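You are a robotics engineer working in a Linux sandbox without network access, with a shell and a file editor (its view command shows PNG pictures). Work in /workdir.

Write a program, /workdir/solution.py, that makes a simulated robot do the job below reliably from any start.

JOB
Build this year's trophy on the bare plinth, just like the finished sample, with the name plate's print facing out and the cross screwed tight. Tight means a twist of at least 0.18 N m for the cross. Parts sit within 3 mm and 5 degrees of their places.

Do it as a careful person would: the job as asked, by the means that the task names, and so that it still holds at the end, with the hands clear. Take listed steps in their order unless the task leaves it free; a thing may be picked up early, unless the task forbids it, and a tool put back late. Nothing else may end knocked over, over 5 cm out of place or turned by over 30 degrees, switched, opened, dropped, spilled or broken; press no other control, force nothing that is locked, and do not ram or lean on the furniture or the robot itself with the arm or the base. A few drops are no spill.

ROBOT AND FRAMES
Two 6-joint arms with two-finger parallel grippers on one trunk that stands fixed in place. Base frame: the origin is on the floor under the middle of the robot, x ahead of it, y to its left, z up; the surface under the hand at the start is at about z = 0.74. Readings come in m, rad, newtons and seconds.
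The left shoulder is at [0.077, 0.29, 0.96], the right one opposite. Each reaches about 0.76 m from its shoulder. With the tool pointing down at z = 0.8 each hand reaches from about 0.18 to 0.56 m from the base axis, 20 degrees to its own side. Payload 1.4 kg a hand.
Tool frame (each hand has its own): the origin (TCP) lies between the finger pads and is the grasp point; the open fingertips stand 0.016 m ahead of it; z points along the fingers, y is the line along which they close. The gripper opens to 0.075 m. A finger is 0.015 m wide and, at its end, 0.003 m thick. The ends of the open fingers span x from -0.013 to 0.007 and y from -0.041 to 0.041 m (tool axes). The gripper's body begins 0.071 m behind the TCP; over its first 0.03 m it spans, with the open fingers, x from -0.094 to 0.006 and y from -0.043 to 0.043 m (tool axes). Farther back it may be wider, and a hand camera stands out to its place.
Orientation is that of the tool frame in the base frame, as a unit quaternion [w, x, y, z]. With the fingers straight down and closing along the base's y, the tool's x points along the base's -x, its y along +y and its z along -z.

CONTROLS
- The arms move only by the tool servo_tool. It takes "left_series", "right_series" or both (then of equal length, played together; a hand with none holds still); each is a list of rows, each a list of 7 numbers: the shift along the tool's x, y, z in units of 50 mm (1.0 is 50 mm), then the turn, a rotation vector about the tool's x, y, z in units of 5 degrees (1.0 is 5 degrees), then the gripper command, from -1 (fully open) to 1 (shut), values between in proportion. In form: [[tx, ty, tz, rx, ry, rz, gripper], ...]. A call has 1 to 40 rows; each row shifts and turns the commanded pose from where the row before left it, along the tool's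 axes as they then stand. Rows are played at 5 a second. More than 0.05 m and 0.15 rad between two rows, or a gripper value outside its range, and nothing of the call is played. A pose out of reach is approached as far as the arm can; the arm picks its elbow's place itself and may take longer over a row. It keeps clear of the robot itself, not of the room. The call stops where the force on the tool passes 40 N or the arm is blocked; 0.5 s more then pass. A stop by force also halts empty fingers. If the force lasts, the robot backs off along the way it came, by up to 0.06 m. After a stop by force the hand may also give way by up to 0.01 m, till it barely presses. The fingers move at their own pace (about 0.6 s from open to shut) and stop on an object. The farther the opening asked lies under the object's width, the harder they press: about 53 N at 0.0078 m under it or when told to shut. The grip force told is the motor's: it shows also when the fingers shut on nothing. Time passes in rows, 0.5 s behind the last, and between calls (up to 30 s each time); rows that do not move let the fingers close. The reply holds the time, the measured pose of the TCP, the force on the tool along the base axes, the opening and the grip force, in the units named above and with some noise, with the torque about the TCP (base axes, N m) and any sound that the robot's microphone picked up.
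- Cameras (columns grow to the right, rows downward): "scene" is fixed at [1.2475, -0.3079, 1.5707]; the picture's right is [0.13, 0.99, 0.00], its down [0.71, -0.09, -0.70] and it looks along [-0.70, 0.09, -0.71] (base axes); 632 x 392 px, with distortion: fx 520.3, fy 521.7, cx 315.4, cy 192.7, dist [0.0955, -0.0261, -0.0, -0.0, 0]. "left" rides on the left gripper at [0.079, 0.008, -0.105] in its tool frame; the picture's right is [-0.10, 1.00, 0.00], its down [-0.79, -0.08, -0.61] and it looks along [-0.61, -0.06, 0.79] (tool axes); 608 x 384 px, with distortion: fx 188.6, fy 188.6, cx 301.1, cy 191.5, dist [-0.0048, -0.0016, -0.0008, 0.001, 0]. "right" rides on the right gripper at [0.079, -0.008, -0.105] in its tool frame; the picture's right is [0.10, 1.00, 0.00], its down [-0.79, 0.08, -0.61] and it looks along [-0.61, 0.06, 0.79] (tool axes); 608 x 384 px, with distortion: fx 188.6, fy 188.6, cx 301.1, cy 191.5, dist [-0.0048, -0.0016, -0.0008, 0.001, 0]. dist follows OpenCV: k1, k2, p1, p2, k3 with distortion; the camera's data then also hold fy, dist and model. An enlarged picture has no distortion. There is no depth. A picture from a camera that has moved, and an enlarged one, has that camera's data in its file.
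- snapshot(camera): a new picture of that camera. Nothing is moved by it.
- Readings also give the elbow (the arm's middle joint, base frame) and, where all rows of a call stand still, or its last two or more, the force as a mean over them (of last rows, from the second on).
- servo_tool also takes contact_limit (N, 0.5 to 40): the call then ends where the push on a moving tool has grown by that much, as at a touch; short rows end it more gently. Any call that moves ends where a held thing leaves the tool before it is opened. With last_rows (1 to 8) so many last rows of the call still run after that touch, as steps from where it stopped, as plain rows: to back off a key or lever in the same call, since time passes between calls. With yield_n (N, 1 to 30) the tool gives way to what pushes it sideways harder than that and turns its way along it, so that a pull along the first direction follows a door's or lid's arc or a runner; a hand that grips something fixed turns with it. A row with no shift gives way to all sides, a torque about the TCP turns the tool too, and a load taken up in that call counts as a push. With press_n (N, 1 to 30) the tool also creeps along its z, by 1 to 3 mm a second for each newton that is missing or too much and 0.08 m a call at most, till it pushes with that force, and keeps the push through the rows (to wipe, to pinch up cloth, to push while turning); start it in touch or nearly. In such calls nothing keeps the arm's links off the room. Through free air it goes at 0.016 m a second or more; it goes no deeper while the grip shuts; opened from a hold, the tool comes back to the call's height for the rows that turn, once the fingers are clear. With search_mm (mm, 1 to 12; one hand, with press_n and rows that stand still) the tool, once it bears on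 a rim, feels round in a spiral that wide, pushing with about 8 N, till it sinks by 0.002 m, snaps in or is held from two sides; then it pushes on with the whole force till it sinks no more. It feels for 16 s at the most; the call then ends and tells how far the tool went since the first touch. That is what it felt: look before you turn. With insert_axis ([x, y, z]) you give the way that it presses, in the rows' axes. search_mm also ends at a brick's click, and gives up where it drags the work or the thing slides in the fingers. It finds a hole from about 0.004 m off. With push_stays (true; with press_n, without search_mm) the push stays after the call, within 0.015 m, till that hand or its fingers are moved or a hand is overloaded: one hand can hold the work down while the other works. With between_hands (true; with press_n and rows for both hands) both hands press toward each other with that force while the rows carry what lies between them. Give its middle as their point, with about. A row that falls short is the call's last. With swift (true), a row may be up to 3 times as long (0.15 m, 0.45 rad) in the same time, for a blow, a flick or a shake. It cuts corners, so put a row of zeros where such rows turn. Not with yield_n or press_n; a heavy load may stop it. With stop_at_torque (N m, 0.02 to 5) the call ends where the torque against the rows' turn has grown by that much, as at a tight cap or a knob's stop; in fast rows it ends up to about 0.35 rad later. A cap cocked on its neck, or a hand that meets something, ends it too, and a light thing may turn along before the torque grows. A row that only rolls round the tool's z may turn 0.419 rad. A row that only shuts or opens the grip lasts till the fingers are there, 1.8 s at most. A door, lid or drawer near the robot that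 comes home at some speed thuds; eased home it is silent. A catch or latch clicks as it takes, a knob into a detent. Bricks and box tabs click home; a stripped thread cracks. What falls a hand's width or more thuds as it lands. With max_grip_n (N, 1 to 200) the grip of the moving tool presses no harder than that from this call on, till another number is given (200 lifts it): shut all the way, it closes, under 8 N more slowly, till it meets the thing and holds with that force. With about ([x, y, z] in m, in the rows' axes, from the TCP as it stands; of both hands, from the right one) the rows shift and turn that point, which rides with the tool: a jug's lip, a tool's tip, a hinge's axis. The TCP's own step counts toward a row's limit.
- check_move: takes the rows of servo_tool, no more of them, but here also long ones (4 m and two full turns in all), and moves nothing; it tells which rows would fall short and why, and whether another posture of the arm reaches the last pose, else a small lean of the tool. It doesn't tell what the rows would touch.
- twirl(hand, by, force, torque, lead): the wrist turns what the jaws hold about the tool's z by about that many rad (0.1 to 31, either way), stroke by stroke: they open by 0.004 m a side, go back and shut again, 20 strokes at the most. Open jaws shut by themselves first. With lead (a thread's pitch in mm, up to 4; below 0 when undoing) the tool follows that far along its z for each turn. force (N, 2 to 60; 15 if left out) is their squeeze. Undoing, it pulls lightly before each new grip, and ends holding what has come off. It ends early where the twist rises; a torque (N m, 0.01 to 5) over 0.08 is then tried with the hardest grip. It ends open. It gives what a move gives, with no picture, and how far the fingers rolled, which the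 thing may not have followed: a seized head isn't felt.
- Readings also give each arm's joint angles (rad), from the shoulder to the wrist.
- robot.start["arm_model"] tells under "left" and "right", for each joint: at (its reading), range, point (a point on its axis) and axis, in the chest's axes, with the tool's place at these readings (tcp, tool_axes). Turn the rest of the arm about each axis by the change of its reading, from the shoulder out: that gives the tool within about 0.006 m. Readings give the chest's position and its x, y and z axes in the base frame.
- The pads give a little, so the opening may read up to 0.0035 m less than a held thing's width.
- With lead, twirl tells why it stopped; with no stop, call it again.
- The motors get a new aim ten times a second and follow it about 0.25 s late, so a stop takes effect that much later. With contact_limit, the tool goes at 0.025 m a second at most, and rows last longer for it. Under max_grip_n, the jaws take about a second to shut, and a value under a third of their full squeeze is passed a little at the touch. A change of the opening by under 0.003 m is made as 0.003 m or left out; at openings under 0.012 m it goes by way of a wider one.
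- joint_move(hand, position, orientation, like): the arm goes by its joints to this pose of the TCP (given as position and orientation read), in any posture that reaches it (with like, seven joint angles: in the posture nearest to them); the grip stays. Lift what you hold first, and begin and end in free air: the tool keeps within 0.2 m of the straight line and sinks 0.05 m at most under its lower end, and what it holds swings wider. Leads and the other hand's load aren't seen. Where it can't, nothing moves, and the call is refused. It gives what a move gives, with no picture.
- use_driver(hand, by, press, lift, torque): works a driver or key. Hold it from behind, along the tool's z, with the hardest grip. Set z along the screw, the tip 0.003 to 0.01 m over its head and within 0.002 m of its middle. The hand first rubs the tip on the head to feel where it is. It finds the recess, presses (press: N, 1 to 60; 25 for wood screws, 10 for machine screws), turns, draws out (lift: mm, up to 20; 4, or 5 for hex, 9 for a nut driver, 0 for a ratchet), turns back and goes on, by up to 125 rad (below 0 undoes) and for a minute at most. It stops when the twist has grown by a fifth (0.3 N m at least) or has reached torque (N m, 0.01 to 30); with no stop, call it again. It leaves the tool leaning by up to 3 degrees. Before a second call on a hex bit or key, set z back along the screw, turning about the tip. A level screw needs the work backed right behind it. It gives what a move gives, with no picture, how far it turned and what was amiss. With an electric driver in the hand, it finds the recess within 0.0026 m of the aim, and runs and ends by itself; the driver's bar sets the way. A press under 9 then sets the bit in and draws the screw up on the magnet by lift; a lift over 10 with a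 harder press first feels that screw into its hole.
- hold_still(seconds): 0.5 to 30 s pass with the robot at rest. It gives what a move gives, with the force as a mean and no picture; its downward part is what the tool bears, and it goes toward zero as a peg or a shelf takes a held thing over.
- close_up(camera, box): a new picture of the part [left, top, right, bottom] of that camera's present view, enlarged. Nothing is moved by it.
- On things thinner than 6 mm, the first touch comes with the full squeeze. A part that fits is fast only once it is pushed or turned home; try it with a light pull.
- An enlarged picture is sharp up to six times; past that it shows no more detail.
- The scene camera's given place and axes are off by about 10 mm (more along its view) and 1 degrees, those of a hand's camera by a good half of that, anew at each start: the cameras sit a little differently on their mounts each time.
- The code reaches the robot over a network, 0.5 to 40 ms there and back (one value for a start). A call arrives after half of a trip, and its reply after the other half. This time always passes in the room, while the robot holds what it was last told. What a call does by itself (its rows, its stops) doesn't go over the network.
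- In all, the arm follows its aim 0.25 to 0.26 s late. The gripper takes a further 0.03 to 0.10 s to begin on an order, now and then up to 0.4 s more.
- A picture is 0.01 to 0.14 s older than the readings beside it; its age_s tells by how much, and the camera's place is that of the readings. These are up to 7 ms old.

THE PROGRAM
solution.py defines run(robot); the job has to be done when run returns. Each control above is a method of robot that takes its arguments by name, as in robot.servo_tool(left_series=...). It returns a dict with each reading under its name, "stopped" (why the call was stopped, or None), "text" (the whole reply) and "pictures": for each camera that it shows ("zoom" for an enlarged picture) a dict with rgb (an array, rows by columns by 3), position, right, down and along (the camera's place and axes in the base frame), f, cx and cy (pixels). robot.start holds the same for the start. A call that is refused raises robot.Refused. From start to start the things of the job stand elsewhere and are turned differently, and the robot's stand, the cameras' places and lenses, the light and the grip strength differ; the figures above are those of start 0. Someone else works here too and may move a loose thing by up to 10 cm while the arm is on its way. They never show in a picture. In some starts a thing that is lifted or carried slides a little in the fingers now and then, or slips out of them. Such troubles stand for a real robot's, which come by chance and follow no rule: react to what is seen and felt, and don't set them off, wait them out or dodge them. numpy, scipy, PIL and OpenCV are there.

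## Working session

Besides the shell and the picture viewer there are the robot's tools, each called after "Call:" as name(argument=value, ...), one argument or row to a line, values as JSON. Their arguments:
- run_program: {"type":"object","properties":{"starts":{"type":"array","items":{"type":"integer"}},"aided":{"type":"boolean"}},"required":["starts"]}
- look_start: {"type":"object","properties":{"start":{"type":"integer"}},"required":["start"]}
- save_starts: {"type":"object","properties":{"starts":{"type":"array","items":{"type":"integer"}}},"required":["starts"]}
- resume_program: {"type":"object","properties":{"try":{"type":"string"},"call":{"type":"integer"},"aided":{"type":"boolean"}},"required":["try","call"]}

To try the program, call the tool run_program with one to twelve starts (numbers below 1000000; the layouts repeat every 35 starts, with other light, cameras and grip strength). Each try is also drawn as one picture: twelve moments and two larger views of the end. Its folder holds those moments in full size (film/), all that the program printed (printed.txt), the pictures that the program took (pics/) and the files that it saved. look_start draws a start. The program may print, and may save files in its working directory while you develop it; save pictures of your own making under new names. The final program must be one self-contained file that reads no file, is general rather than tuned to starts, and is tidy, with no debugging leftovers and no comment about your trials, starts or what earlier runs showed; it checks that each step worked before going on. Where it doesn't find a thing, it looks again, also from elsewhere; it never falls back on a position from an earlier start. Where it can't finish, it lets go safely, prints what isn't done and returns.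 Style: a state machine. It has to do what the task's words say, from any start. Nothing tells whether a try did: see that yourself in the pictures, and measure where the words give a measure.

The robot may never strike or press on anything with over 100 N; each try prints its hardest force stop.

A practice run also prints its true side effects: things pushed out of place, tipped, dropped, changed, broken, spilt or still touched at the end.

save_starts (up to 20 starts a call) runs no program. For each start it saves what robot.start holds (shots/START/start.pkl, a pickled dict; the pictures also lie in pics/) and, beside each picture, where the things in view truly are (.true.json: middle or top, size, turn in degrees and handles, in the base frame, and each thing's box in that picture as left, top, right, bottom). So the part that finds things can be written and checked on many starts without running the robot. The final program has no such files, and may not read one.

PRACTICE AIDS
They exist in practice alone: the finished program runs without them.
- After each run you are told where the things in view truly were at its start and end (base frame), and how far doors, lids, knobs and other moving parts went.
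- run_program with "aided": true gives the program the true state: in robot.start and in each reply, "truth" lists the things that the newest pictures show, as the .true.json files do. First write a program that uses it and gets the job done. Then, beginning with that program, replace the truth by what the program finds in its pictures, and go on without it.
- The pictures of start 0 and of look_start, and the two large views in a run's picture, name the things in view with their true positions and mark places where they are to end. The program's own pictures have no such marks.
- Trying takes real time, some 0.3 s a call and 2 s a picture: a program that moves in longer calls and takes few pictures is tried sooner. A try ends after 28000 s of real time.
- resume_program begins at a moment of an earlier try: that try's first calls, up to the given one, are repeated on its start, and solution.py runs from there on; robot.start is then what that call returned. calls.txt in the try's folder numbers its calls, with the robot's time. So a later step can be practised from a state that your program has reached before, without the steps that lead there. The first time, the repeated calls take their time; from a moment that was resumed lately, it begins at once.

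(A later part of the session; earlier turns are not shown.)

```bash
cd /workdir && cat dev/e_arm.py
```

```text
# ---------------------------------------------------------------- one arm

SHELF = prism(0.045, 0, 0.85, 0.255, 0.86)      # the robot's own, on which both arms stand
OWN_BODY = [SHELF, prism(-0.01, 0, 2.0, radius=0.04),
            prism(0.06, 0.3, 1.0, radius=0.05), prism(0.06, -0.3, 1.0, radius=0.05)]
ARMS_DISAGREE = 0.015       # how far the two arms' notions of one place may differ
DEAD_BAND = np.array([5, 5, 14, 15, 11, 11]) * 0.001        # how far each motor trails its aim, by friction
LOADED_BAND = np.array([0, 1.9, 0, 0, 0, 0]) * 0.001        # more of that for each N m on the shoulder
SAG = np.array([0, 0, -6, 1, 0, 0]) * 0.001                 # how far the aim has to lead against gravity
PLAY = np.array([3.3, 1.5, 0.6, 0.4, 2.3, 1.2]) * 0.001     # how far each link trails its motor
STIFFNESS = np.array([80.0, 80, 80, 10, 10, 10])            # N m for each radian between aim and motor
SCATTER = np.array([1.5, 2.5, 2, 2, 1.2, 1.5]) * 0.001      # how unsure the size of a small step is
JOINT_SETS = np.arange(1, 64)[:, None] >> np.arange(6) & 1


class Trouble(Exception):
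    """A step did not work; the state machine decides how to go on."""


def camera_pose(picture):
    axes = np.c_[picture["right"], picture["down"], picture["along"]]
    return pose(Rotation.from_matrix(axes).as_matrix(), picture["position"])


def gauge_of(tolerances, yaw=0.02, way=UP):
    """Turns a miss in place and turn into multiples of its tolerances; sideways misses count from a line that way."""
    gauge = np.eye(6)
    gauge[:2, 2] = -way[:2] / way[2]
    return gauge / np.r_[tolerances, 0.02, 0.02, yaw][:, None]


def unhidden(eyes, points, centres, radii):
    """For each eye and its point: does the sight line pass clear of the spheres?"""
    lines = points - eyes
    lengths = np.sum(lines ** 2, 1)[:, None]
    along = lines @ centres.T - np.sum(lines * eyes, 1)[:, None]
    away = np.sum(centres ** 2, 1) - 2 * eyes @ centres.T + np.sum(eyes ** 2, 1)[:, None]
    shares = np.clip(along / lengths, 0, 1)
    return np.all(away - 2 * shares * along + shares ** 2 * lengths > (radii + 0.004) ** 2, axis=1)


def unblocked(eyes, points, obstacles, margin=0.0):
    """For each eye and its point: does the sight line pass clear of the obstacles?"""
    shares = np.linspace(0.03, 0.9, 30)[:, None, None] ** 1.5
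    return distances(obstacles, points + shares * (eyes - points)).min(0) > margin


class Arm:
    """Moves one arm through postures and takes pictures with its camera.

    Postures are true joint angles; motors and aim are angles as the robot reads and commands them.
    """

    def __init__(self, robot, side):
        start = robot.start
        self.robot, self.side = robot, side
        self.linkage, self.as_read = (Linkage(start["arm_model"][side], np.array(start["chest position"])) for _ in range(2))
        self.offsets = np.zeros(6)      # true angles less read angles, without load
        self.flex = np.zeros(6)         # more of that for each N m on a joint
        self.links = np.array(start[side + "_joint angles"])[MOVING]
        self.read(start)
        self.aim = self.motors.copy()
        self.grip = -1.0
        self.weight = 0.0               # of what it holds
        self.load = self.other = None
        picture = start["pictures"][side]
        self.lens = picture["f"], np.array([picture["cx"], picture["cy"]]), np.array(picture["rgb"].shape[1::-1])
        self.mount = inverse(self.as_read.forward(self.motors)) @ camera_pose(picture)
        self.table_colour = None

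    def read(self, reply):
        """Takes in a reply. The finely read TCP sharpens the coarsely read joint angles."""
        motors = np.array(reply[self.side + "_joint angles"])[MOVING]
        slopes = self.as_read.jacobian(motors)[:3]
        miss = reply[self.side + "_position"] - self.as_read.forward(motors)[:3, 3]
        self.motors = motors + slopes.T @ np.linalg.solve(slopes @ slopes.T + 0.01 * np.eye(3), miss)
        self.links = np.clip(self.links, self.motors - PLAY, self.motors + PLAY)
        self.opening = reply[self.side + "_gripper_width"]
        self.force = np.array(reply[self.side + "_contact_force"])
        self.twist = reply[self.side + "_ft_torque"][2]
        self.reply = reply

    def bent(self, links):
        """The true posture for the links' read angles."""
        return links + self.offsets + self.flex * self.linkage.weight_torques(links + self.offsets)

    @property
    def joints(self):
        return self.bent(self.links)

    @property
    def tool(self):
        return self.linkage.forward(self.joints)

    @property
    def camera(self):
        return self.tool @ self.mount

    def sag(self, postures):
        """How far the aim has to lead against gravity."""
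        return SAG - self.linkage.weight_torques(postures, self.weight) / STIFFNESS

    def band(self, postures):
        """How far the aim has to lead against friction and play."""
        return DEAD_BAND + PLAY + LOADED_BAND * np.abs(self.linkage.weight_torques(postures))

    @property
    def easy_aim(self):
        """The aim under which no joint creeps on."""
        return self.links + self.sag(self.joints)

    def posture(self, tools):
        return self.linkage.backward(tools)

    def play(self, aims, **options):
        """Plays one row for each aim, more for a long step. Returns why the robot stopped short, or None."""
        chain = [self.aim]
        for aim in aims:
            step = inverse(self.as_read.forward(chain[-1])) @ self.as_read.forward(aim)
            count = 1 + int(max(np.linalg.norm(step[:3, 3]) / 0.047, np.linalg.norm(turn_vector(step[:3, :3])) / 0.143))
            chain += list(np.linspace(chain[-1], aim, count + 1)[1:])
        for first in range(0, len(chain) - 1, 40):
            tools = self.as_read.forward(chain[first:first + 41])
            steps = [inverse(a) @ b for a, b in zip(tools, tools[1:])]
            rows = [[*(step[:3, 3] / 0.05), *(turn_vector(step[:3, :3]) / (5 * DEG)), self.grip] for step in steps]
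            reply = self.robot.servo_tool(**{self.side + "_series": np.array(rows).tolist()}, **options)
            self.read(reply)
            self.aim = chain[first + len(rows)]
            if reply["stopped"] or "commanded pose is now" in reply["text"]:
                self.aim = self.motors.copy()
                return reply["stopped"] or "short"
        return None

    def ease(self):
        """Sets the aim outright to where the arm is, which rows alone cannot do. For free air only."""
        aim = self.easy_aim
        tool = self.as_read.forward(aim)
        try:
            self.read(self.robot.joint_move(
                hand=self.side, position=tool[:3, 3].tolist(), like=self.reply[self.side + "_joint angles"],
                orientation=np.roll(Rotation.from_matrix(tool[:3, :3]).as_quat(), 1).tolist()))
            self.aim = aim
        except self.robot.Refused:
            self.play([aim])

    def paced(self, corners, stride):
        """Postures along a chain of postures, at most a stride apart, starting and ending gently."""
        fine = np.vstack([np.linspace(a, b, 12, endpoint=False) for a, b in zip(corners, corners[1:])] + [corners[-1]])
        tools = self.linkage.forward(fine)
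        shifts = np.linalg.norm(np.diff(tools[:, :3, 3], axis=0), axis=1)
        turns = np.linalg.norm(np.diff(tools[:, :3, :3], axis=0), axis=(1, 2)) / np.sqrt(2)
        cost = np.r_[0, np.cumsum(np.max([shifts / stride, turns / min(0.12, 5 * stride),
                                          np.abs(np.diff(fine, axis=0)).max(1) / 0.16], 0) + 1e-9)]
        count = int(np.ceil(cost[-1]))
        weights = np.ones(count) if count < 4 else np.r_[0.3, 0.7, np.ones(count - 1), 0.6, 0.3, 0.1]
        marks = np.cumsum(weights) / weights.sum() * cost[-1]
        return np.stack([np.interp(marks, cost, fine[:, k]) for k in range(6)], 1)

    def follow(self, postures, stride):
        """Goes through the postures, each motor's aim leading by its friction."""
        if np.any(self.linkage.slack(np.array(postures)) < -0.02):
            raise Trouble("the %s arm cannot reach that far" % self.side)
        start = self.joints
        path = self.paced(np.vstack([start, postures]), stride)
        bending = self.flex * (self.linkage.weight_torques(path) - self.linkage.weight_torques(start))
        reached, ways, aims = self.links, np.zeros(6), []
        for links, band, sag in zip(self.links + path - start - bending, self.band(path), self.sag(path)):
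            moves = np.abs(links - reached) > 0.001
            ways = np.where(moves, np.sign(links - reached), ways)
            reached = np.where(moves, links, reached)
            aims.append(reached + ways * band + sag)
        self.links = np.where(ways, reached - ways, self.links)
        stopped = self.play(aims)
        if stopped:
            raise Trouble("the %s arm was stopped (%s)" % (self.side, stopped))

    def move(self, postures, stride=0.028, free=False):
        """Follows the postures and ends with the aims at ease, so that no joint creeps on."""
        self.follow(postures, stride)
        if free:
            self.ease()
        else:
            self.play([self.easy_aim])

    def press(self, point, force):
        """Pushes with a point of the hand by aiming beyond it, as far as the joints give under that force."""
        give = self.linkage.jacobian(self.joints, apply(self.tool, point))[:3].T @ force / STIFFNESS
        for share in (1.0, 0.8, 0.6):
            aim = self.easy_aim + share * give
            if not self.play([*np.linspace(self.aim, aim, 8)[1:], aim, aim]):
                return
        raise Trouble("the %s hand cannot keep up its push" % self.side)

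    def glide(self, tools, stride=0.012, free=False):
        """Goes straight from each tool pose to the next."""
        postures = []
        for start, end in zip([self.tool] + tools, tools):
            swing = turn_vector(start[:3, :3].T @ end[:3, :3])
            postures += [self.posture(pose(start[:3, :3] @ turn(share * swing), start[:3, 3] + share * (end - start)[:3, 3]))
                         for share in np.linspace(0.2, 1, 5)]
        self.move(postures, stride, free=free)

    def lower(self, tool, depth, obstacles):
        """Goes straight down from a tool pose, by a depth or as far as there is room."""
        postures = self.posture(np.array([shifted(tool, -each * UP) for each in np.arange(0, max(depth, MM), 0.002)]))
        free = (self.linkage.slack(postures) > 0.03) & (self.clearance(postures, obstacles) > 0.002)
        count = int(np.argmin(np.r_[free, False]))
        if count:
            note('lower',2*count,'of',depth/MM)
            self.move(postures[:count], 0.006)

    def shoulder_lift(self, joints, point):
        """The turn of the shoulder alone, the arm's one exact move, for each metre that a point of the hand is to rise."""
        return np.eye(6)[1] / self.linkage.jacobian(joints, point)[2, 1]

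    def sink(self, point, depth):
        self.move(self.joints - depth * self.shoulder_lift(self.joints, point), 0.003)

    def settle(self, goal, gauge, point):
        """Nudges single joints until a point of the hand and the hand's turn are within tolerance of the goal.

        The gauge turns a miss into multiples of its tolerance. The aim of a joint that sticks leads more each time.
        """
        ways, leads = np.zeros(6), np.zeros(6)
        for _ in range(25):
            tool, joints = self.tool, self.joints
            miss = gauge @ np.r_[apply(goal, point) - apply(tool, point), turn_vector(goal[:3, :3] @ tool[:3, :3].T)]
            if np.linalg.norm(miss[:3]) < 1 and np.linalg.norm(miss[3:]) < 1.5:
                break
            slopes = gauge @ self.linkage.jacobian(joints, apply(tool, point))
            steps = np.array([np.linalg.lstsq(slopes * used, miss, rcond=None)[0] * used for used in JOINT_SETS])
            step = steps[np.argmin(np.sum((miss - steps @ slopes.T) ** 2, 1) + JOINT_SETS @ np.sum((slopes * SCATTER) ** 2, 0))]
            leads = np.where(np.sign(step) * ways > 0, leads + 0.0025, 0.0)
            ways, target = np.sign(step), self.easy_aim + step
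            if leads.max() > 0.025 or self.linkage.slack(joints + step) < -0.02:
                raise Trouble("the %s hand is held back by something" % self.side)
            aim = target + ways * (self.band(joints) + leads)
            self.play([*np.linspace(self.aim, aim, 2 + int(np.abs(step).max() / 0.012))[1:], aim, target])
        note('settle',miss.round(1))

    def set_opening(self, opening, **options):
        self.grip = float(np.clip(1 - 2 * opening / WIDEST, -1, 1))
        self.play([self.aim] * 3, **options)

    def spheres(self, postures, opening=None):
        """The spheres that fill the arm as it is, or with an empty hand of the given opening."""
        return arm_spheres(self.linkage, postures, *((self.opening, self.load) if opening is None else (opening,)))

    def clearance(self, postures, obstacles, opening=None, alone=False):
        """Least distance of arm, hand and load to the obstacles and (unless alone) the other arm, for each posture."""
        centres, radii = self.spheres(postures, opening)
        others = OWN_BODY[:2] + [min(OWN_BODY[2:], key=lambda body: body[1] * self.linkage.base[1])]
        gaps = distances(list(obstacles) + others, centres) - radii
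        gaps[:, :-7] = np.minimum(gaps[:, :-7], distances(OWN_BODY[2:], centres[:, :-7]) - radii[:-7])
        if alone:
            return gaps.min(1)
        return np.minimum(gaps.min(1), self.apart(postures, self.other, [self.other.joints], opening))

    def apart(self, postures, other, other_postures, opening=None):
        """For each posture: the least distance to the other arm in any of its postures."""
        centres, radii = self.spheres(postures, opening)
        theirs, their_radii = other.spheres(other_postures)
        gaps = np.full(centres.shape[:2], np.inf)
        for radius in np.unique(their_radii):
            balls = theirs[:, their_radii == radius].reshape(-1, 3)
            gaps = np.minimum(gaps, cdist(centres.reshape(-1, 3), balls).min(1).reshape(gaps.shape) - radius)
        return (gaps - radii).min(1) - ARMS_DISAGREE

    def finger_covers(self):
        """The fingers in their own camera's frame."""
        return [apply(inverse(self.mount), piece) for piece in fingers(self.opening)]

    def sees(self, postures, points, obstacles=(), opening=None, alone=False):
        """For each posture and point: is the point in the picture, hidden by no part of the robot and no obstacle?"""
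        cameras = self.linkage.forward(np.atleast_2d(postures)) @ self.mount
        eyes, points = np.broadcast_arrays(cameras[:, None, :3, 3], points)
        local = (points - eyes) @ cameras[:, :3, :3]
        focal, centre, size = self.lens
        pixels = local[..., :2] / np.maximum(local[..., 2:], 0.01) * focal + centre
        seen = np.all((pixels > 10) & (pixels < size - 10), axis=2)
        shares = (SHELF[2] - points[..., 2:]) / np.maximum(eyes[..., 2:] - points[..., 2:], 1e-6)
        seen &= (shares[..., 0] < 0) | (shares[..., 0] > 1) | (distances([SHELF], points + shares * (eyes - points)) > 0.004)
        spheres = hand_spheres(self.opening if opening is None else opening)[:-7]
        seen[seen] = unhidden(0 * local[seen], local[seen], apply(inverse(self.mount), spheres[:, :3]), spheres[:, 3])
        if not alone:
            centres, radii = self.other.spheres(self.other.joints, self.other.opening)
            seen[seen] = unhidden(eyes[seen], points[seen], centres[0], radii)
        if len(obstacles):
            seen[seen] = unblocked(eyes[seen], points[seen], obstacles)
        return seen

    def route(self, goal, obstacles, margin=0.03):
        """Postures that lead to the goal well clear of the obstacles; the margin is less only near both ends."""
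        start = self.joints
        ends = self.linkage.forward(np.array([start, goal]))[:, :3, 3]
        at_ends = self.clearance([start, goal], obstacles)
        if not at_ends[1] > 0:
            raise Trouble("the %s arm has no room where it is to go" % self.side)

        def passable(a, b):
            line = np.linspace(a, b, 3 + int(np.abs(a - b).max() / 0.04))
            away = np.linalg.norm(self.linkage.forward(line)[:, None, :3, 3] - ends, axis=2)
            needed = np.minimum(margin, (at_ends - 0.003 + 0.15 * away).min(1))
            return np.all(self.clearance(line, obstacles) > needed)

        def raised(joints, by):
            return np.maximum(joints - [0, by, 0, 0, 0, 0], self.linkage.limits[:, 0] + 0.05)

        def lifted(joints, by):
            above = self.linkage.backward(shifted(self.linkage.forward(joints), by * UP))
            return above if self.linkage.slack(above) > 0.03 else raised(joints, 2 * by)

        if passable(start, goal):
            return [goal]
        exits, entries = ([end] + [lifted(end, by) for by in (0.06, 0.13, 0.22)] + [raised(end, by) for by in (0.5, 0.8)]
                          for end in (start, goal))
        random = np.random.default_rng(0)
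        for attempt in range(12):
            exits = [q for q in exits if self.linkage.slack(q) > 0.02 and passable(start, q)] + [start]
            entries = [q for q in entries if self.linkage.slack(q) > 0.02 and passable(q, goal)] + [goal]
            pairs = sorted(((a, b) for a in exits for b in entries),
                           key=lambda pair: np.linalg.norm(np.diff([start, *pair, goal], axis=0), axis=1).sum())
            for a, b in pairs[:60]:
                if passable(a, b):
                    return [a, b, goal]
            exits, entries = ([raised(end, 0.4) + random.normal(0, 0.3, 6) for _ in range(10)] for end in (start, goal))
        raise Trouble("no clear way for the %s arm" % self.side)

    def go(self, goal, obstacles):
        self.move(self.route(goal, obstacles), free=True)

    def look(self, points=None, border=1.25):
        """An enlarged view that takes in the given points; without points, the widest view."""
        local = block((-900, 900), (-900, 900), (100,)) if points is None else apply(inverse(self.camera), points)
        box = zoom_box(self.lens, local, border)
        picture = self.robot.close_up(camera=self.side, box=box)["pictures"]["zoom"]
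        view = View(picture, self.camera, self.table_colour)
        self.table_colour = view.table_colour
        note(shot=(self,picture))
        return view


def zoom_box(lens, points, border):
    focal, centre, size = lens
    pixels = np.atleast_2d(points)[:, :2] / np.maximum(np.atleast_2d(points)[:, 2:], 0.01) * focal + centre
    low, high = np.clip(pixels.min(0), 0, size), np.clip(pixels.max(0), 0, size)
    half = size / 2 * np.clip(border * np.max((high - low) / size), 1 / 6, 0.98)
    middle = np.clip((low + high) / 2, half, size - half)
    return np.r_[middle - half, middle + half].tolist()
```

```bash
cd /workdir && cat dev/i_job.py
```

```text
# ---------------------------------------------------------------- the job

CARRYING_GRIP, HARDEST_GRIP = 30, 200       # newtons
HOLDING_DOWN = 22                           # newtons on the plinth while the cross is turned
TIGHT = 0.3                                 # N m as read, well above what the job asks
HOVER = 6 * MM                              # things are aligned this far above their way in
PATIENCE = 14                               # troubles with one thing before the job is given up


class State(Enum):
    CALIBRATE = auto()
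    SURVEY = auto()
    CHOOSE = auto()
    READ_PLATE = auto()
    PICK = auto()
    ROUTE = auto()
    SET_DOWN = auto()
    INSERT_PLATE = auto()
    THREAD = auto()
    START_CROSS = auto()
    VERIFY = auto()
    TIGHTEN = auto()
    INSPECT = auto()
    RECOVER = auto()
    FINISH = auto()
    DONE = auto()


class Job:
    """The state machine. Each state is a method that returns the next state or raises Trouble."""

    def __init__(self, robot):
        self.robot = robot
        self.arms = [Arm(robot, side) for side in ("left", "right")]
        self.arms[0].other, self.arms[1].other = self.arms[::-1]
        self.bench = Bench()
        self.lookout = Lookout(self.arms, self.bench)
        self.state = State.CALIBRATE
        self.name = None            # the thing that is being worked on
        self.arm = self.arms[0]     # the arm that works on it
        self.hold = None            # its pose in that hand, while it is held
        self.width = 0.0            # the opening with which it was taken
        self.engaged = False        # it is on the rod or in the slot, though still held
        self.unsure = False         # it has left the hand and has not been seen since
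        self.seen_plinth = None     # the plinth's pose as that arm reckons places
        self.tight = False
        self.faults = []            # the things that the last inspection did not find in place
        self.picks, self.misses, self.troubles = Counter(), Counter(), Counter()

    def run(self):
        while self.state is not State.DONE:
            checkpoint(self, self.state.name + '_' + str(self.name))
            note('==', self.state.name, self.name)
            try:
                self.state = getattr(self, self.state.name.lower())()
            except (Trouble, self.robot.Refused) as trouble:
                print("Trouble in %s: %s" % (self.state.name, trouble))
                note('TROUBLE',trouble)
                self.troubles[self.name] += 1
                self.state = State.RECOVER if self.troubles[self.name] < PATIENCE + 3 else State.FINISH

    @property
    def held(self):
        """The pose of the thing in the hand."""
        return self.arm.tool @ self.hold

    @property
    def by_faces(self):
        """Is the name plate pinched by its faces? The pads then keep it square, and their camera sees it edge-on."""
        return self.name == "name plate" and self.width < 0.006

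    @property
    def hopeless(self):
        return max(self.troubles[self.name], self.picks[self.name]) >= PATIENCE

    # -------- finding

    def calibrate(self):
        self.lookout.calibrate()
        return State.SURVEY

    def survey(self):
        self.lookout.survey(list(SHAPES))
        return State.CHOOSE

    def choose(self):
        bench = self.bench
        name = next((name for name in SHAPES if name not in bench.built), None)
        if self.hopeless and (name is None or name == self.name):
            return State.FINISH
        if name is None:
            return State.INSPECT if self.tight else State.TIGHTEN
        self.name = name
        if name not in bench.loose:
            self.lookout.survey([name], bench.last_seen.get(name, bench.plinth)[:3, 3])
        if name not in bench.loose:
            self.unsure = name in bench.fallen
            raise Trouble("the %s was not found" % name)
        return State.READ_PLATE if name == "name plate" and name in bench.fallen else State.PICK

    def read_plate(self):
        self.lookout.read_print(self.name)
        return State.PICK

    # -------- taking and leaving

    def pick(self):
        """Comes down on the thing, measures it twice on the way, closes the fingers and lifts it."""
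        bench, name = self.bench, self.name
        self.picks[name] += 1
        grasps = [grasp for frame in lookalikes(name, bench.loose[name]) for grasp in plan_grasps(self.arms, bench, name, frame)]
        if not grasps:
            del bench.loose[name]
            raise Trouble("no hand can get at the %s" % name)
        whim = max(self.troubles[name], self.picks[name] - 3)       # what has failed is tried in other ways
        _, arm, frame, hold, opening = min(grasps, key=lambda grasp: grasp.cost + whim * self.lookout.random.random())
        self.arm, tool = arm, frame @ inverse(hold)
        bench.enter(name, frame)
        note('pick',name,arm.side,lean_of(tool)/DEG,heading_of(tool)/DEG,_,opening,'up',frame[2,:3],'at',frame[:3,3],'pad',apply(inverse(hold),PAD_POINT)/MM)
        self.lookout.rest(arm.other, bench.obstacles())
        arm.set_opening(opening)
        arm.go(arm.posture(shifted(tool, APPROACH * UP)), bench.obstacles())
        self.lookout.scan(arm)
        if bench.loose.get(name) is not frame or arm.clearance(arm.posture(tool), bench.beside(name, frame)[0], alone=True)[0] < 0.002:
            return State.CHOOSE
        if not self.sight_loose(0.012, 0.06) and arm.sees(arm.joints, apply(frame, SHAPES[name].corners), bench.things([name])).all():
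            del bench.loose[name]
            self.lookout.scan(arm)
            raise Trouble("the %s is not where it was" % name)
        tool = bench.loose[name] @ inverse(hold)
        if not workable(arm, [tool], (0, APPROACH), 0.0)[0]:
            return State.CHOOSE
        arm.glide([shifted(tool, lift * UP) for lift in (0.034, 0.004)])
        self.sight_loose(0.003, 0.03)
        arm.settle(bench.loose[name] @ inverse(hold), gauge_of((0.0012, 0.0012, 0.0008)), PAD_POINT)
        if np.ptp(SHAPES[name].points @ frame[2, :3]) < 0.006:
            arm.sink(arm.tool[:3, 3], 2 * SKIM)
        self.take()
        return State.ROUTE

    def sight_loose(self, shift, swing):
        """Measures anew where the thing lies, before the hand takes it. False if it is not seen."""
        bench, name = self.bench, self.name
        frame = bench.loose[name]
        seen = self.lookout.measure(self.arm, name, frame, shift, looseness(name, frame, swing))
        if seen is not None:
            bench.enter(name, levelled(name, seen))
            if np.linalg.norm(turn_vector(seen[:3, :3].T @ frame[:3, :3])) > 0.2:
                raise Trouble("the %s lies otherwise than it seemed" % name)
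        return seen is not None

    def take(self):
        """Closes the fingers on the thing and lifts it until its camera sees all of it."""
        arm, bench, name = self.arm, self.bench, self.name
        arm.set_opening(0, max_grip_n=CARRYING_GRIP)
        frame = bench.loose.pop(name)
        hold, self.width = inverse(arm.tool) @ frame, arm.opening
        across = apply(hold, SHAPES[name].points)[:, 1]
        note('closed',arm.opening/MM,np.ptp(across)/MM)
        if not 0.001 < arm.opening < np.ptp(across) + 0.003:
            raise Trouble("the fingers did not close on the %s" % name)
        self.hold, arm.weight = shifted(hold, (0, -(across.min() + across.max()) / 2, 0)), SHAPES[name].weight
        if name == "name plate" and name not in bench.fallen:
            bench.fallen.add(name)
            bench.enter("holder", frame)
        for lift in (APPROACH, 0.03, 0.03):
            arm.glide([shifted(arm.tool, lift * UP)])
            if arm.sees(arm.joints, apply(self.held, SHAPES[name].corners), opening=0.2, alone=True).all():
                break

    def check_hold(self):
        """Measures how the thing sits in the fingers."""
        arm, shape, hold, tilts = self.arm, SHAPES[self.name], self.hold, np.full(3, 13.0)
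        if arm.opening < 0.5 * self.width:
            raise Trouble("the %s has left the hand" % self.name)
        if self.by_faces:
            hold, tilts = pivoted(hold, np.cross(hold[:3, 0], [0, np.sign(hold[1, 0]), 0])), tilts * (1, 0.08, 0.3)
        for shift, swing in ((0.003, 0), (0.008, 0), (0.008, 0.2), (0.008, -0.2), (0.008, 0.45), (0.008, -0.45)):
            seen = self.lookout.measure(arm, self.name, arm.tool @ pivoted(hold, (0, swing, 0)), shift, tilts * shift, 1.1)
            if seen is not None:
                self.hold = inverse(arm.tool) @ seen
                arm.load = np.c_[apply(self.hold, shape.middle)[None], np.linalg.norm(shape.points - shape.middle, axis=1).max()]
                return
        raise Trouble("the %s is not seen in the hand" % self.name)

    def route(self):
        """Decides what is to be done with the thing in the hand."""
        self.check_hold()
        if not deliverable(self.arm, self.bench, self.name, self.hold[None], self.width, 0.4)[0]:
            return State.SET_DOWN
        return {"name plate": State.INSERT_PLATE, "cross": State.START_CROSS}.get(self.name, State.THREAD)

    def release(self):
        self.bench.last_seen[self.name] = self.held
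        self.unsure = np.linalg.norm((self.held - self.bench.plinth @ goal_on_plinth(self.name))[:2, 3]) < 0.02
        self.hold, self.engaged = None, False
        self.arm.load, self.arm.weight = None, 0.0
        self.arm.set_opening(self.width + 0.016)

    def set_down(self):
        """Leaves the thing on free table, where it can be taken better."""
        arm, bench, name = self.arm, self.bench, self.name
        frame = plan_relay(arm, bench, name, self.hold)
        tool = frame @ inverse(self.hold)
        note('relay',frame[:3,3],lean_of(tool)/DEG,heading_of(tool)/DEG)
        self.lookout.rest(arm.other, bench.obstacles())
        arm.go(arm.posture(shifted(tool, APPROACH * UP)), bench.obstacles())
        with suppress(Trouble):
            self.check_hold()
        if np.trace(self.held[:3, :3].T @ frame[:3, :3]) < 2.5:
            raise Trouble("the %s sits otherwise in the hand than it seemed" % name)
        tool = frame @ inverse(self.hold)
        arm.glide([shifted(tool, 0.008 * UP)], free=True)
        arm.settle(shifted(tool, 0.006 * UP), gauge_of((0.005, 0.005, 0.003), 0.1), PAD_POINT)
        arm.sink(frame[:3, 3], 0.01)
        self.release()
        if not usual(name, frame):
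            bench.fallen.add(name)
        peek(self,name)
        arm.glide([shifted(arm.tool, APPROACH * UP)])
        self.lookout.scan(arm)
        return State.CHOOSE

    def enter(self, sight, tolerances, yaw, depth):
        """Aligns the held thing over its way in and lowers it by the shoulder alone.

        sight tells the thing's pose at the way in and its height above that. Returns what it tells afterwards.
        After repeated misses the aim goes round the measured place, which may be a little off.
        """
        arm, misses = self.arm, self.misses[self.name]
        aside = np.interp(misses, (1, 2, 10), (0, 0.0005, 0.0008)) * level(2.4 * (misses - 2))
        for _ in range(9):
            goal, height = sight()
            entry = arm.posture(shifted(goal, aside) @ inverse(self.hold))
            gauge = gauge_of((*tolerances, 0.002), yaw, arm.linkage.jacobian(entry, goal[:3, 3])[:3, 1])
            hover = arm.linkage.forward(entry + HOVER * arm.shoulder_lift(entry, goal[:3, 3]))
            miss = gauge @ np.r_[(hover @ self.hold - self.held)[:3, 3], turn_vector(hover[:3, :3] @ arm.tool[:3, :3].T)]
            if np.linalg.norm(miss[:2]) < 1.4 and np.abs(miss[2:]).max() < 1.8:
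                arm.sink(goal[:3, 3], height + depth)
                return sight()
            arm.settle(hover, gauge, self.hold[:3, 3])
        raise Trouble("the %s did not come to rest over its place" % self.name)

    # -------- the name plate

    def sight_slot(self, shift=0.003):
        """The plate's pose at the slot's mouth, as the carrying arm reckons places, and how far it is above that.

        Close to the brass rim the plate's edges are unclear, so its hold is renewed only higher up, and never edge-on.
        """
        arm, into, plinth = self.arm, inverse(self.arm.camera), self.seen_plinth
        view = arm.look(np.vstack([apply(plinth, PLINTH_POINTS), apply(self.held, PLATE.corners)]), 1.1)
        plate, height = into @ self.held, apply(inverse(plinth), self.held[:3, 3])[2]
        if not self.by_faces:
            foot = [apply(plate, block((-2, 2), (-36, 36), (-1, max(1, -height / MM))))] if height < 0.005 else []
            fit = fit_thing(view, PLATE, plate, 0.002, 0.02, arm.finger_covers() + foot)
            note('plate',fit.support,'hold',(twist(inverse(plate)@fit.frame)/MM).round(1))
            if fit.support < 0.5:
                raise Trouble("the name plate was not found in the picture")
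            plate, self.hold = fit.frame, self.hold if foot else arm.mount @ fit.frame
        slot = fit_plinth(view, into @ plinth, shift, 0.015, arm.finger_covers() + [apply(plate, PLATE.points)])
        note('slot',slot.support,'miss',(twist(inverse(slot.frame @ pose(None, (SLOT_X, 0, 0))) @ plate)/MM).round(1),fit=(PLATE.pieces,plate),f2=(PLINTH_FACE,slot.frame),f3=(SLOT_RIM,slot.frame),f4=(SLOT,slot.frame))
        self.bench.plinth_lost = slot.support < 0.6
        if self.bench.plinth_lost:
            raise Trouble("the slot was not found in the picture")
        self.seen_plinth = arm.camera @ slot.frame
        return self.seen_plinth @ pose(None, (SLOT_X, 0, 0)), (inverse(slot.frame) @ plate)[2, 3]

    def insert_plate(self):
        """Stands the plate in its slot. Where it lands on the rim instead, it is lifted and aligned anew."""
        arm, bench = self.arm, self.bench
        self.lookout.rest(arm.other, bench.obstacles())
        arm.load, self.seen_plinth = None, bench.plinth
        arm.go(arm.posture(bench.plinth @ pose(None, (SLOT_X, 0, 0.04)) @ inverse(self.hold)), bench.obstacles())
        for _ in range(4):
            self.check_hold()
            mouth, height = self.sight_slot(0.008)
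            arm.glide([shifted(mouth @ inverse(self.hold), 0.012 * UP)], free=True)
            mouth, height = self.enter(self.sight_slot, (0.0005, 0.0006), 0.007, 0.003)
            arm.glide([shifted(mouth @ inverse(self.hold), -(SLOT_DEPTH + 0.003) * UP)], 0.002)
            mouth, height = self.sight_slot()
            if height < -SLOT_DEPTH / 2:
                break
            self.misses[self.name] += 1
            arm.glide([shifted(arm.tool, 0.04 * UP)], free=True)
        else:
            raise Trouble("the name plate did not go into its slot")
        self.release()
        arm.glide([shifted(arm.tool, APPROACH * UP)])
        peek(self,'name plate')
        return State.VERIFY

    # -------- the rod

    def sight_rod(self, seen_plinth):
        """Where the rod's tip is, as the carrying arm reckons places, and how far the held part's foot is above it.

        Each camera tells how far the part is from the rod across its line of sight; the two look from different sides.
        """
        arm, watcher, shape, bench = self.arm, self.arm.other, SHAPES[self.name], self.bench
        lowest = STACK_HEIGHTS.get(self.name, STACK_HEIGHTS["neck"])
        region = np.vstack([apply(self.held, shape.corners), apply(bench.plinth, max(lowest, 0.12) * UP)])
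        planes = []
        text=''#dev
        for looker in (arm, watcher):
            view, into = looker.look(region, 1.3), inverse(looker.camera)
            hand, covers = into @ arm.tool, looker.finger_covers()
            if looker is watcher:
                hand = fit_hand(view, hand, arm.opening, shape, self.hold, covers).frame
                covers += [apply(hand, piece) for piece in fingers(arm.opening)]
            fit = max((fit_thing(view, shape, hand @ self.hold, shift, 0.03, covers) for shift in (0.002, 0.005)),
                      key=lambda fit: fit.support)
            covers += [apply(fit.frame, shape.points)]
            plinth, doubt = (seen_plinth, 0.003) if looker is watcher else (into @ bench.plinth, 0.008)
            rod = fit_rod(view, plinth, lowest, doubt, covers) if self.name in STACK else fit_tip(view, plinth, doubt, covers)
            normal = unit(np.cross(rod.frame[:3, 2], rod.frame[:3, 3]))
            note(fit=(shape.pieces,fit.frame),fit2=(ROD if self.name in STACK else ROD_TIP,rod.frame));text+='%.2f %.2f %s '%(fit.support,rod.support,(twist(inverse(into@self.held)@fit.frame)/MM).round(0))#dev
            if fit.support < 0.5 or rod.support < 0.35:
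                note(text)
                raise Trouble("the %s or the rod was not found in the %s picture" % (self.name, looker.side))
            planes.append(np.r_[looker.camera[:3, :3] @ normal, normal @ fit.frame[:3, 3], normal @ fit.frame[:3, 2]])
            if looker is arm:
                self.hold = arm.mount @ fit.frame
        planes = np.array(planes)
        offset, tilt = np.linalg.solve(planes[:, :2], planes[:, 3:]).T
        ray, eye = inverse(seen_plinth)[:3, :3] @ fit.frame[:3, 3], inverse(seen_plinth)[:3, 3]
        height = eye[2] + ray[2] * ((offset - eye[:2]) @ ray[:2]) / (ray[:2] @ ray[:2]) - ROD_LENGTH
        note('sight',(offset/MM).round(1),height/MM,'tilt',(tilt/DEG).round(1),text)
        return pose(turn([tilt[1], -tilt[0], 0]) @ self.held[:3, :3], self.held[:3, 3] - np.r_[offset, height]), height

    def headings_at_tip(self, asides):
        """Those of the headings, counted from straight out, with which the arm can hold its part over the rod's tip."""
        tip = self.bench.plinth @ pose(None, ROD_LENGTH * UP)
        headings = outward_of(self.arm, tip) + np.asarray(asides)
        fine = workable(self.arm, [carrying(tip, self.hold, heading) for heading in headings], (0.04, 0, -0.01))
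        return headings[fine] if fine.any() else np.array([outward_of(self.arm, tip)])

    def put_on_tip(self, headings, depth, least):
        """Brings the held part over the rod and, watched by the other arm, down on it by at least so much."""
        arm, bench = self.arm, self.bench
        tip, heading = bench.plinth @ pose(None, ROD_LENGTH * UP), headings[self.troubles[self.name] % min(3, len(headings))]
        self.lookout.rest(arm.other, bench.obstacles())
        arm.go(arm.posture(shifted(carrying(tip, self.hold, heading), 0.04 * UP)), bench.obstacles())
        self.check_hold()
        tool = carrying(tip, self.hold, heading)
        postures = arm.posture(np.array([shifted(tool, lift * UP) for lift in (0.02, 0.06, -0.04, -0.1)]))
        seen_plinth = self.lookout.watch(arm.other, heading, postures[arm.linkage.slack(postures) > 0])
        arm.glide([shifted(tool, 0.016 * UP)], free=True)
        for _ in range(4):
            tip, height = self.enter(lambda: self.sight_rod(seen_plinth), (0.0005, 0.0005), 0.02, depth)
            if height < -least:
                self.engaged = True
                return tip, height
            self.misses[self.name] += 1
            arm.glide([shifted(tip @ inverse(self.hold), HOVER * UP)], 0.004)
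        raise Trouble("the %s did not go on the rod" % self.name)

    def back_off(self):
        self.arm.glide([shifted(self.arm.tool, 0.015 * UP - 0.04 * level(heading_of(self.arm.tool)))])

    def thread(self):
        arm, bench, name = self.arm, self.bench, self.name
        tip, height = self.put_on_tip(self.headings_at_tip((0, 0.2, -0.2)), 0.008, 0.003)
        arm.load = None
        arm.lower(shifted(tip, height * UP) @ inverse(self.hold), ROD_LENGTH + height - STACK_HEIGHTS[name], bench.obstacles(STACK))
        self.release()
        self.back_off()
        return State.VERIFY

    def in_place(self, arm, plinth, name):
        """Does this arm see the thing in its place? The plate counts only from the front; the cross may stand high until tight."""
        if name == "name plate" and unit(inverse(plinth @ goal_on_plinth(name))[:3, 3])[0] > -0.2:
            return False
        yaw = bearing(self.bench.last_seen[name][:3, 0]) - bearing(self.bench.plinth[:3, 0]) if name == "cross" else 0.0
        miss = self.lookout.misplacement(arm, plinth, name, yaw)
        if miss is None:
            return False
        rise = 0.009 if name == "cross" and not self.tight else 0.0025
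        return np.linalg.norm(miss[:2]) < 0.005 and -0.003 < miss[2] < rise and np.linalg.norm(miss[3:6 if name == "name plate" else 5]) < 0.12

    def verify(self):
        """Looks whether the thing that has left the hand is in its place; if not, looks again from the front."""
        bench, name, lookout = self.bench, self.name, self.lookout
        arm = self.arm if name == "name plate" else self.arm.other
        bench.built = [other for other in bench.built if other != name] + [name]
        fine = False
        if arm.sees(arm.joints, apply(bench.plinth, PLINTH_POINTS)).mean() > 0.6:
            with suppress(Trouble):
                fine = self.in_place(arm, lookout.measure_plinth(arm), name)
        if not (fine or any(self.in_place(each, lookout.face_trophy(each), name) for each in (arm, arm.other))):
            bench.built.remove(name)
            self.unsure = False
            raise Trouble("the %s is not in its place" % name)
        self.unsure = False
        return State.CHOOSE

    # -------- the cross

    def screwing(self, cross, hold, start, end):
        """The postures that turn the held cross between two headings and follow its thread."""
        return self.arm.posture(np.array([carrying(shifted(cross, THREAD_PITCH * (heading - start) / (2 * np.pi) * UP), hold, heading)
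                                          for heading in np.linspace(start, end, 2 + int(abs(end - start) / (4 * DEG)))[1:]]))

    def start_cross(self):
        """Sets the cross on the rod's thread and gives it a first turn."""
        arm, bench = self.arm, self.bench
        headings = self.headings_at_tip(np.arange(30, -41, -10) * DEG)
        tip, height = self.put_on_tip(headings, 0.006, 0.001)
        self.lookout.rest(arm.other, bench.obstacles())
        note('first yaw',bearing(self.held[:3,0])/DEG,bearing(bench.plinth[:3,0])/DEG);peek(self,'cross')
        arm.move(self.screwing(shifted(tip, (height - 0.0015) * UP), self.hold, heading_of(arm.tool), headings[-1]), 0.006)
        self.release()
        self.back_off()
        peek(self,'cross')
        return State.VERIFY

    def hold_down(self, arm, sweep):
        bench = self.bench
        tool = plan_hold_down(arm, bench, sweep)
        arm.set_opening(0.0, max_grip_n=CARRYING_GRIP)
        arm.go(arm.posture(shifted(tool, APPROACH * UP)), bench.obstacles())
        tool = shifted(tool, (arm.camera @ self.lookout.measure_plinth(arm) - bench.plinth)[:3, 3])
        arm.glide([shifted(tool, 0.003 * UP)])
        arm.glide([shifted(tool, -0.002 * UP)], 0.004)
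        arm.press(FINGER_CORNERS[0], -HOLDING_DOWN * UP)
        note('pressed',(arm.tool-tool)[:3,3]/MM,arm.force)

    def find_cross(self, cross, shift):
        seen = self.lookout.measure(self.arm, "cross", cross, shift, (0.01, 0.01, 0.1))
        if seen is None:
            self.unsure = True
            raise Trouble("the cross is not seen on the rod")
        return followed(cross, seen, CROSS.middle)

    def stroke(self, cross, first, last, lean):
        """Grips the cross by its square top and turns it until the hand has the last heading or the cross is tight."""
        arm = self.arm
        arm.settle(turning_grip(cross, first, lean), gauge_of((0.001, 0.001, 0.0009)), PAD_POINT)
        arm.set_opening(0, max_grip_n=HARDEST_GRIP)
        width, hold, first = arm.opening, inverse(arm.tool) @ cross, heading_of(arm.tool)
        if not 0.007 < width < 0.012:
            raise Trouble("the fingers did not close on the top of the cross")
        marks = np.linspace(first, last, 2 + int(abs(first - last) / (20 * DEG)))
        log=[]#dev
        for start, end in zip(marks, marks[1:]):
            arm.follow(self.screwing(shifted(cross, THREAD_PITCH * (start - first) / (2 * np.pi) * UP), hold, start, end), 0.006)
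            self.bench.last_seen["cross"] = followed(cross, arm.tool @ hold, CROSS.middle)
            log.append((arm.twist, (arm.opening - width) / MM))#dev
            self.tight = arm.twist > 1.5 * TIGHT or arm.twist > TIGHT and arm.opening > width + 0.0005
            if self.tight:
                break
        note('stroke',first/DEG,heading_of(arm.tool)/DEG,width/MM,np.array(log).T.ravel(),(cross[2,3]-self.bench.plinth[2,3])/MM)
        arm.play([arm.easy_aim])
        arm.set_opening(POST_OPENING)

    def tighten(self):
        """Turns the cross a quarter turn at a time, while the other hand holds the plinth down."""
        bench = self.bench
        cross = standing(*apply(bench.plinth, (ROD_LENGTH - 0.004) * UP), bearing(bench.last_seen["cross"][:3, 0]))
        arm, lean, headings = plan_strokes(self.arms, bench, cross)
        self.arm = arm
        self.lookout.rest(arm.other, bench.obstacles())
        arm.set_opening(POST_OPENING)
        arm.go(arm.posture(turning_grip(cross, headings.mean(), lean, 0.03)), bench.obstacles())
        cross = self.find_cross(cross, 0.008)
        self.hold_down(arm.other, arm.posture(np.array([turning_grip(cross, heading, lean) for heading in headings[::5]])))
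        arm.glide([turning_grip(cross, headings.mean(), lean, 0.004)])
        for _ in range(34):
            first = headings[-1] - (headings[-1] - bearing(cross[:3, 0])) % (90 * DEG)
            arm.move(arm.posture(np.array([turning_grip(cross, heading, lean, 0.004)
                                           for heading in np.linspace(heading_of(arm.tool), first, 20)])), 0.02, free=True)
            cross = self.find_cross(cross, 0.003)
            self.stroke(cross, first + wrap(4 * (bearing(cross[:3, 0]) - first)) / 4, headings[0], lean)
            cross = bench.last_seen["cross"]
            if self.tight: peek(self,'cross')#dev
            if self.tight:
                break
        else:
            raise Trouble("the cross turns without getting tight")
        for each in (arm, arm.other):
            each.glide([shifted(each.tool, APPROACH * UP)])
        return State.INSPECT

    # -------- ending

    def inspect(self):
        """Looks at the plate, the top of the stack and the cross, and from a second side at whatever seems amiss."""
        self.faults = ["name plate", "crown", "cross"]
        for arm in self.arms:
            if self.faults:
                plinth = self.lookout.face_trophy(arm)
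                self.faults = [name for name in self.faults if not self.in_place(arm, plinth, name)]
        if "name plate" in self.faults:
            self.name = "name plate"
            self.bench.built.remove(self.name)
            raise Trouble("the name plate is not in its slot")
        if "cross" in self.faults:
            self.tight = False
            raise Trouble("the cross is not down on the crown")
        return State.FINISH

    def recover(self):
        """Frees both hands and decides where to take the work up again."""
        if self.troubles[self.name] > STOP_AFTER: return State.DONE#dev
        peek(self,self.name)
        arm, bench = self.arm, self.bench
        arm.play([arm.easy_aim] * 3)
        if self.hold is not None and (self.engaged or arm.opening < 0.5 * self.width):
            self.release()
        if self.hold is None:
            arm.set_opening(max(arm.opening + 0.01, 0.04))
        for each in (arm, arm.other):
            if workable(each, [each.tool], (0.03,), 0.0)[0]:
                each.glide([shifted(each.tool, 0.03 * UP)], free=True)
        if bench.plinth is None:
            return State.CALIBRATE
        if bench.plinth_lost:
            self.lookout.find_plinth_again()
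        if self.hold is None:
            if self.name in STACK or self.name == "cross":
                bench.fallen.add(self.name)
            return State.VERIFY if self.unsure and not self.hopeless else State.CHOOSE
        return State.SET_DOWN if self.hopeless or self.troubles[self.name] % 4 == 3 else State.ROUTE

    def finish(self):
        """Lets go of anything that is still held, as low as it can, takes the hands away and tells what is not done."""
        if self.hold is not None:
            with suppress(Trouble, self.robot.Refused):
                height = apply(self.held, SHAPES[self.name].points)[:, 2].min() - self.bench.table
                self.arm.lower(self.arm.tool, height, self.bench.things())
            with suppress(self.robot.Refused):
                self.release()
        for arm in self.arms:
            with suppress(Trouble, self.robot.Refused):
                self.lookout.rest(arm, self.bench.obstacles())
        undone = ["the %s is not in its place" % name for name in SHAPES if name not in self.bench.built or name in self.faults]
        undone += [] if self.tight else ["the cross is not screwed tight"]
        print("Not done: " + "; ".join(undone) if undone else "The trophy is built and its cross is tight.")
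        return State.DONE
```

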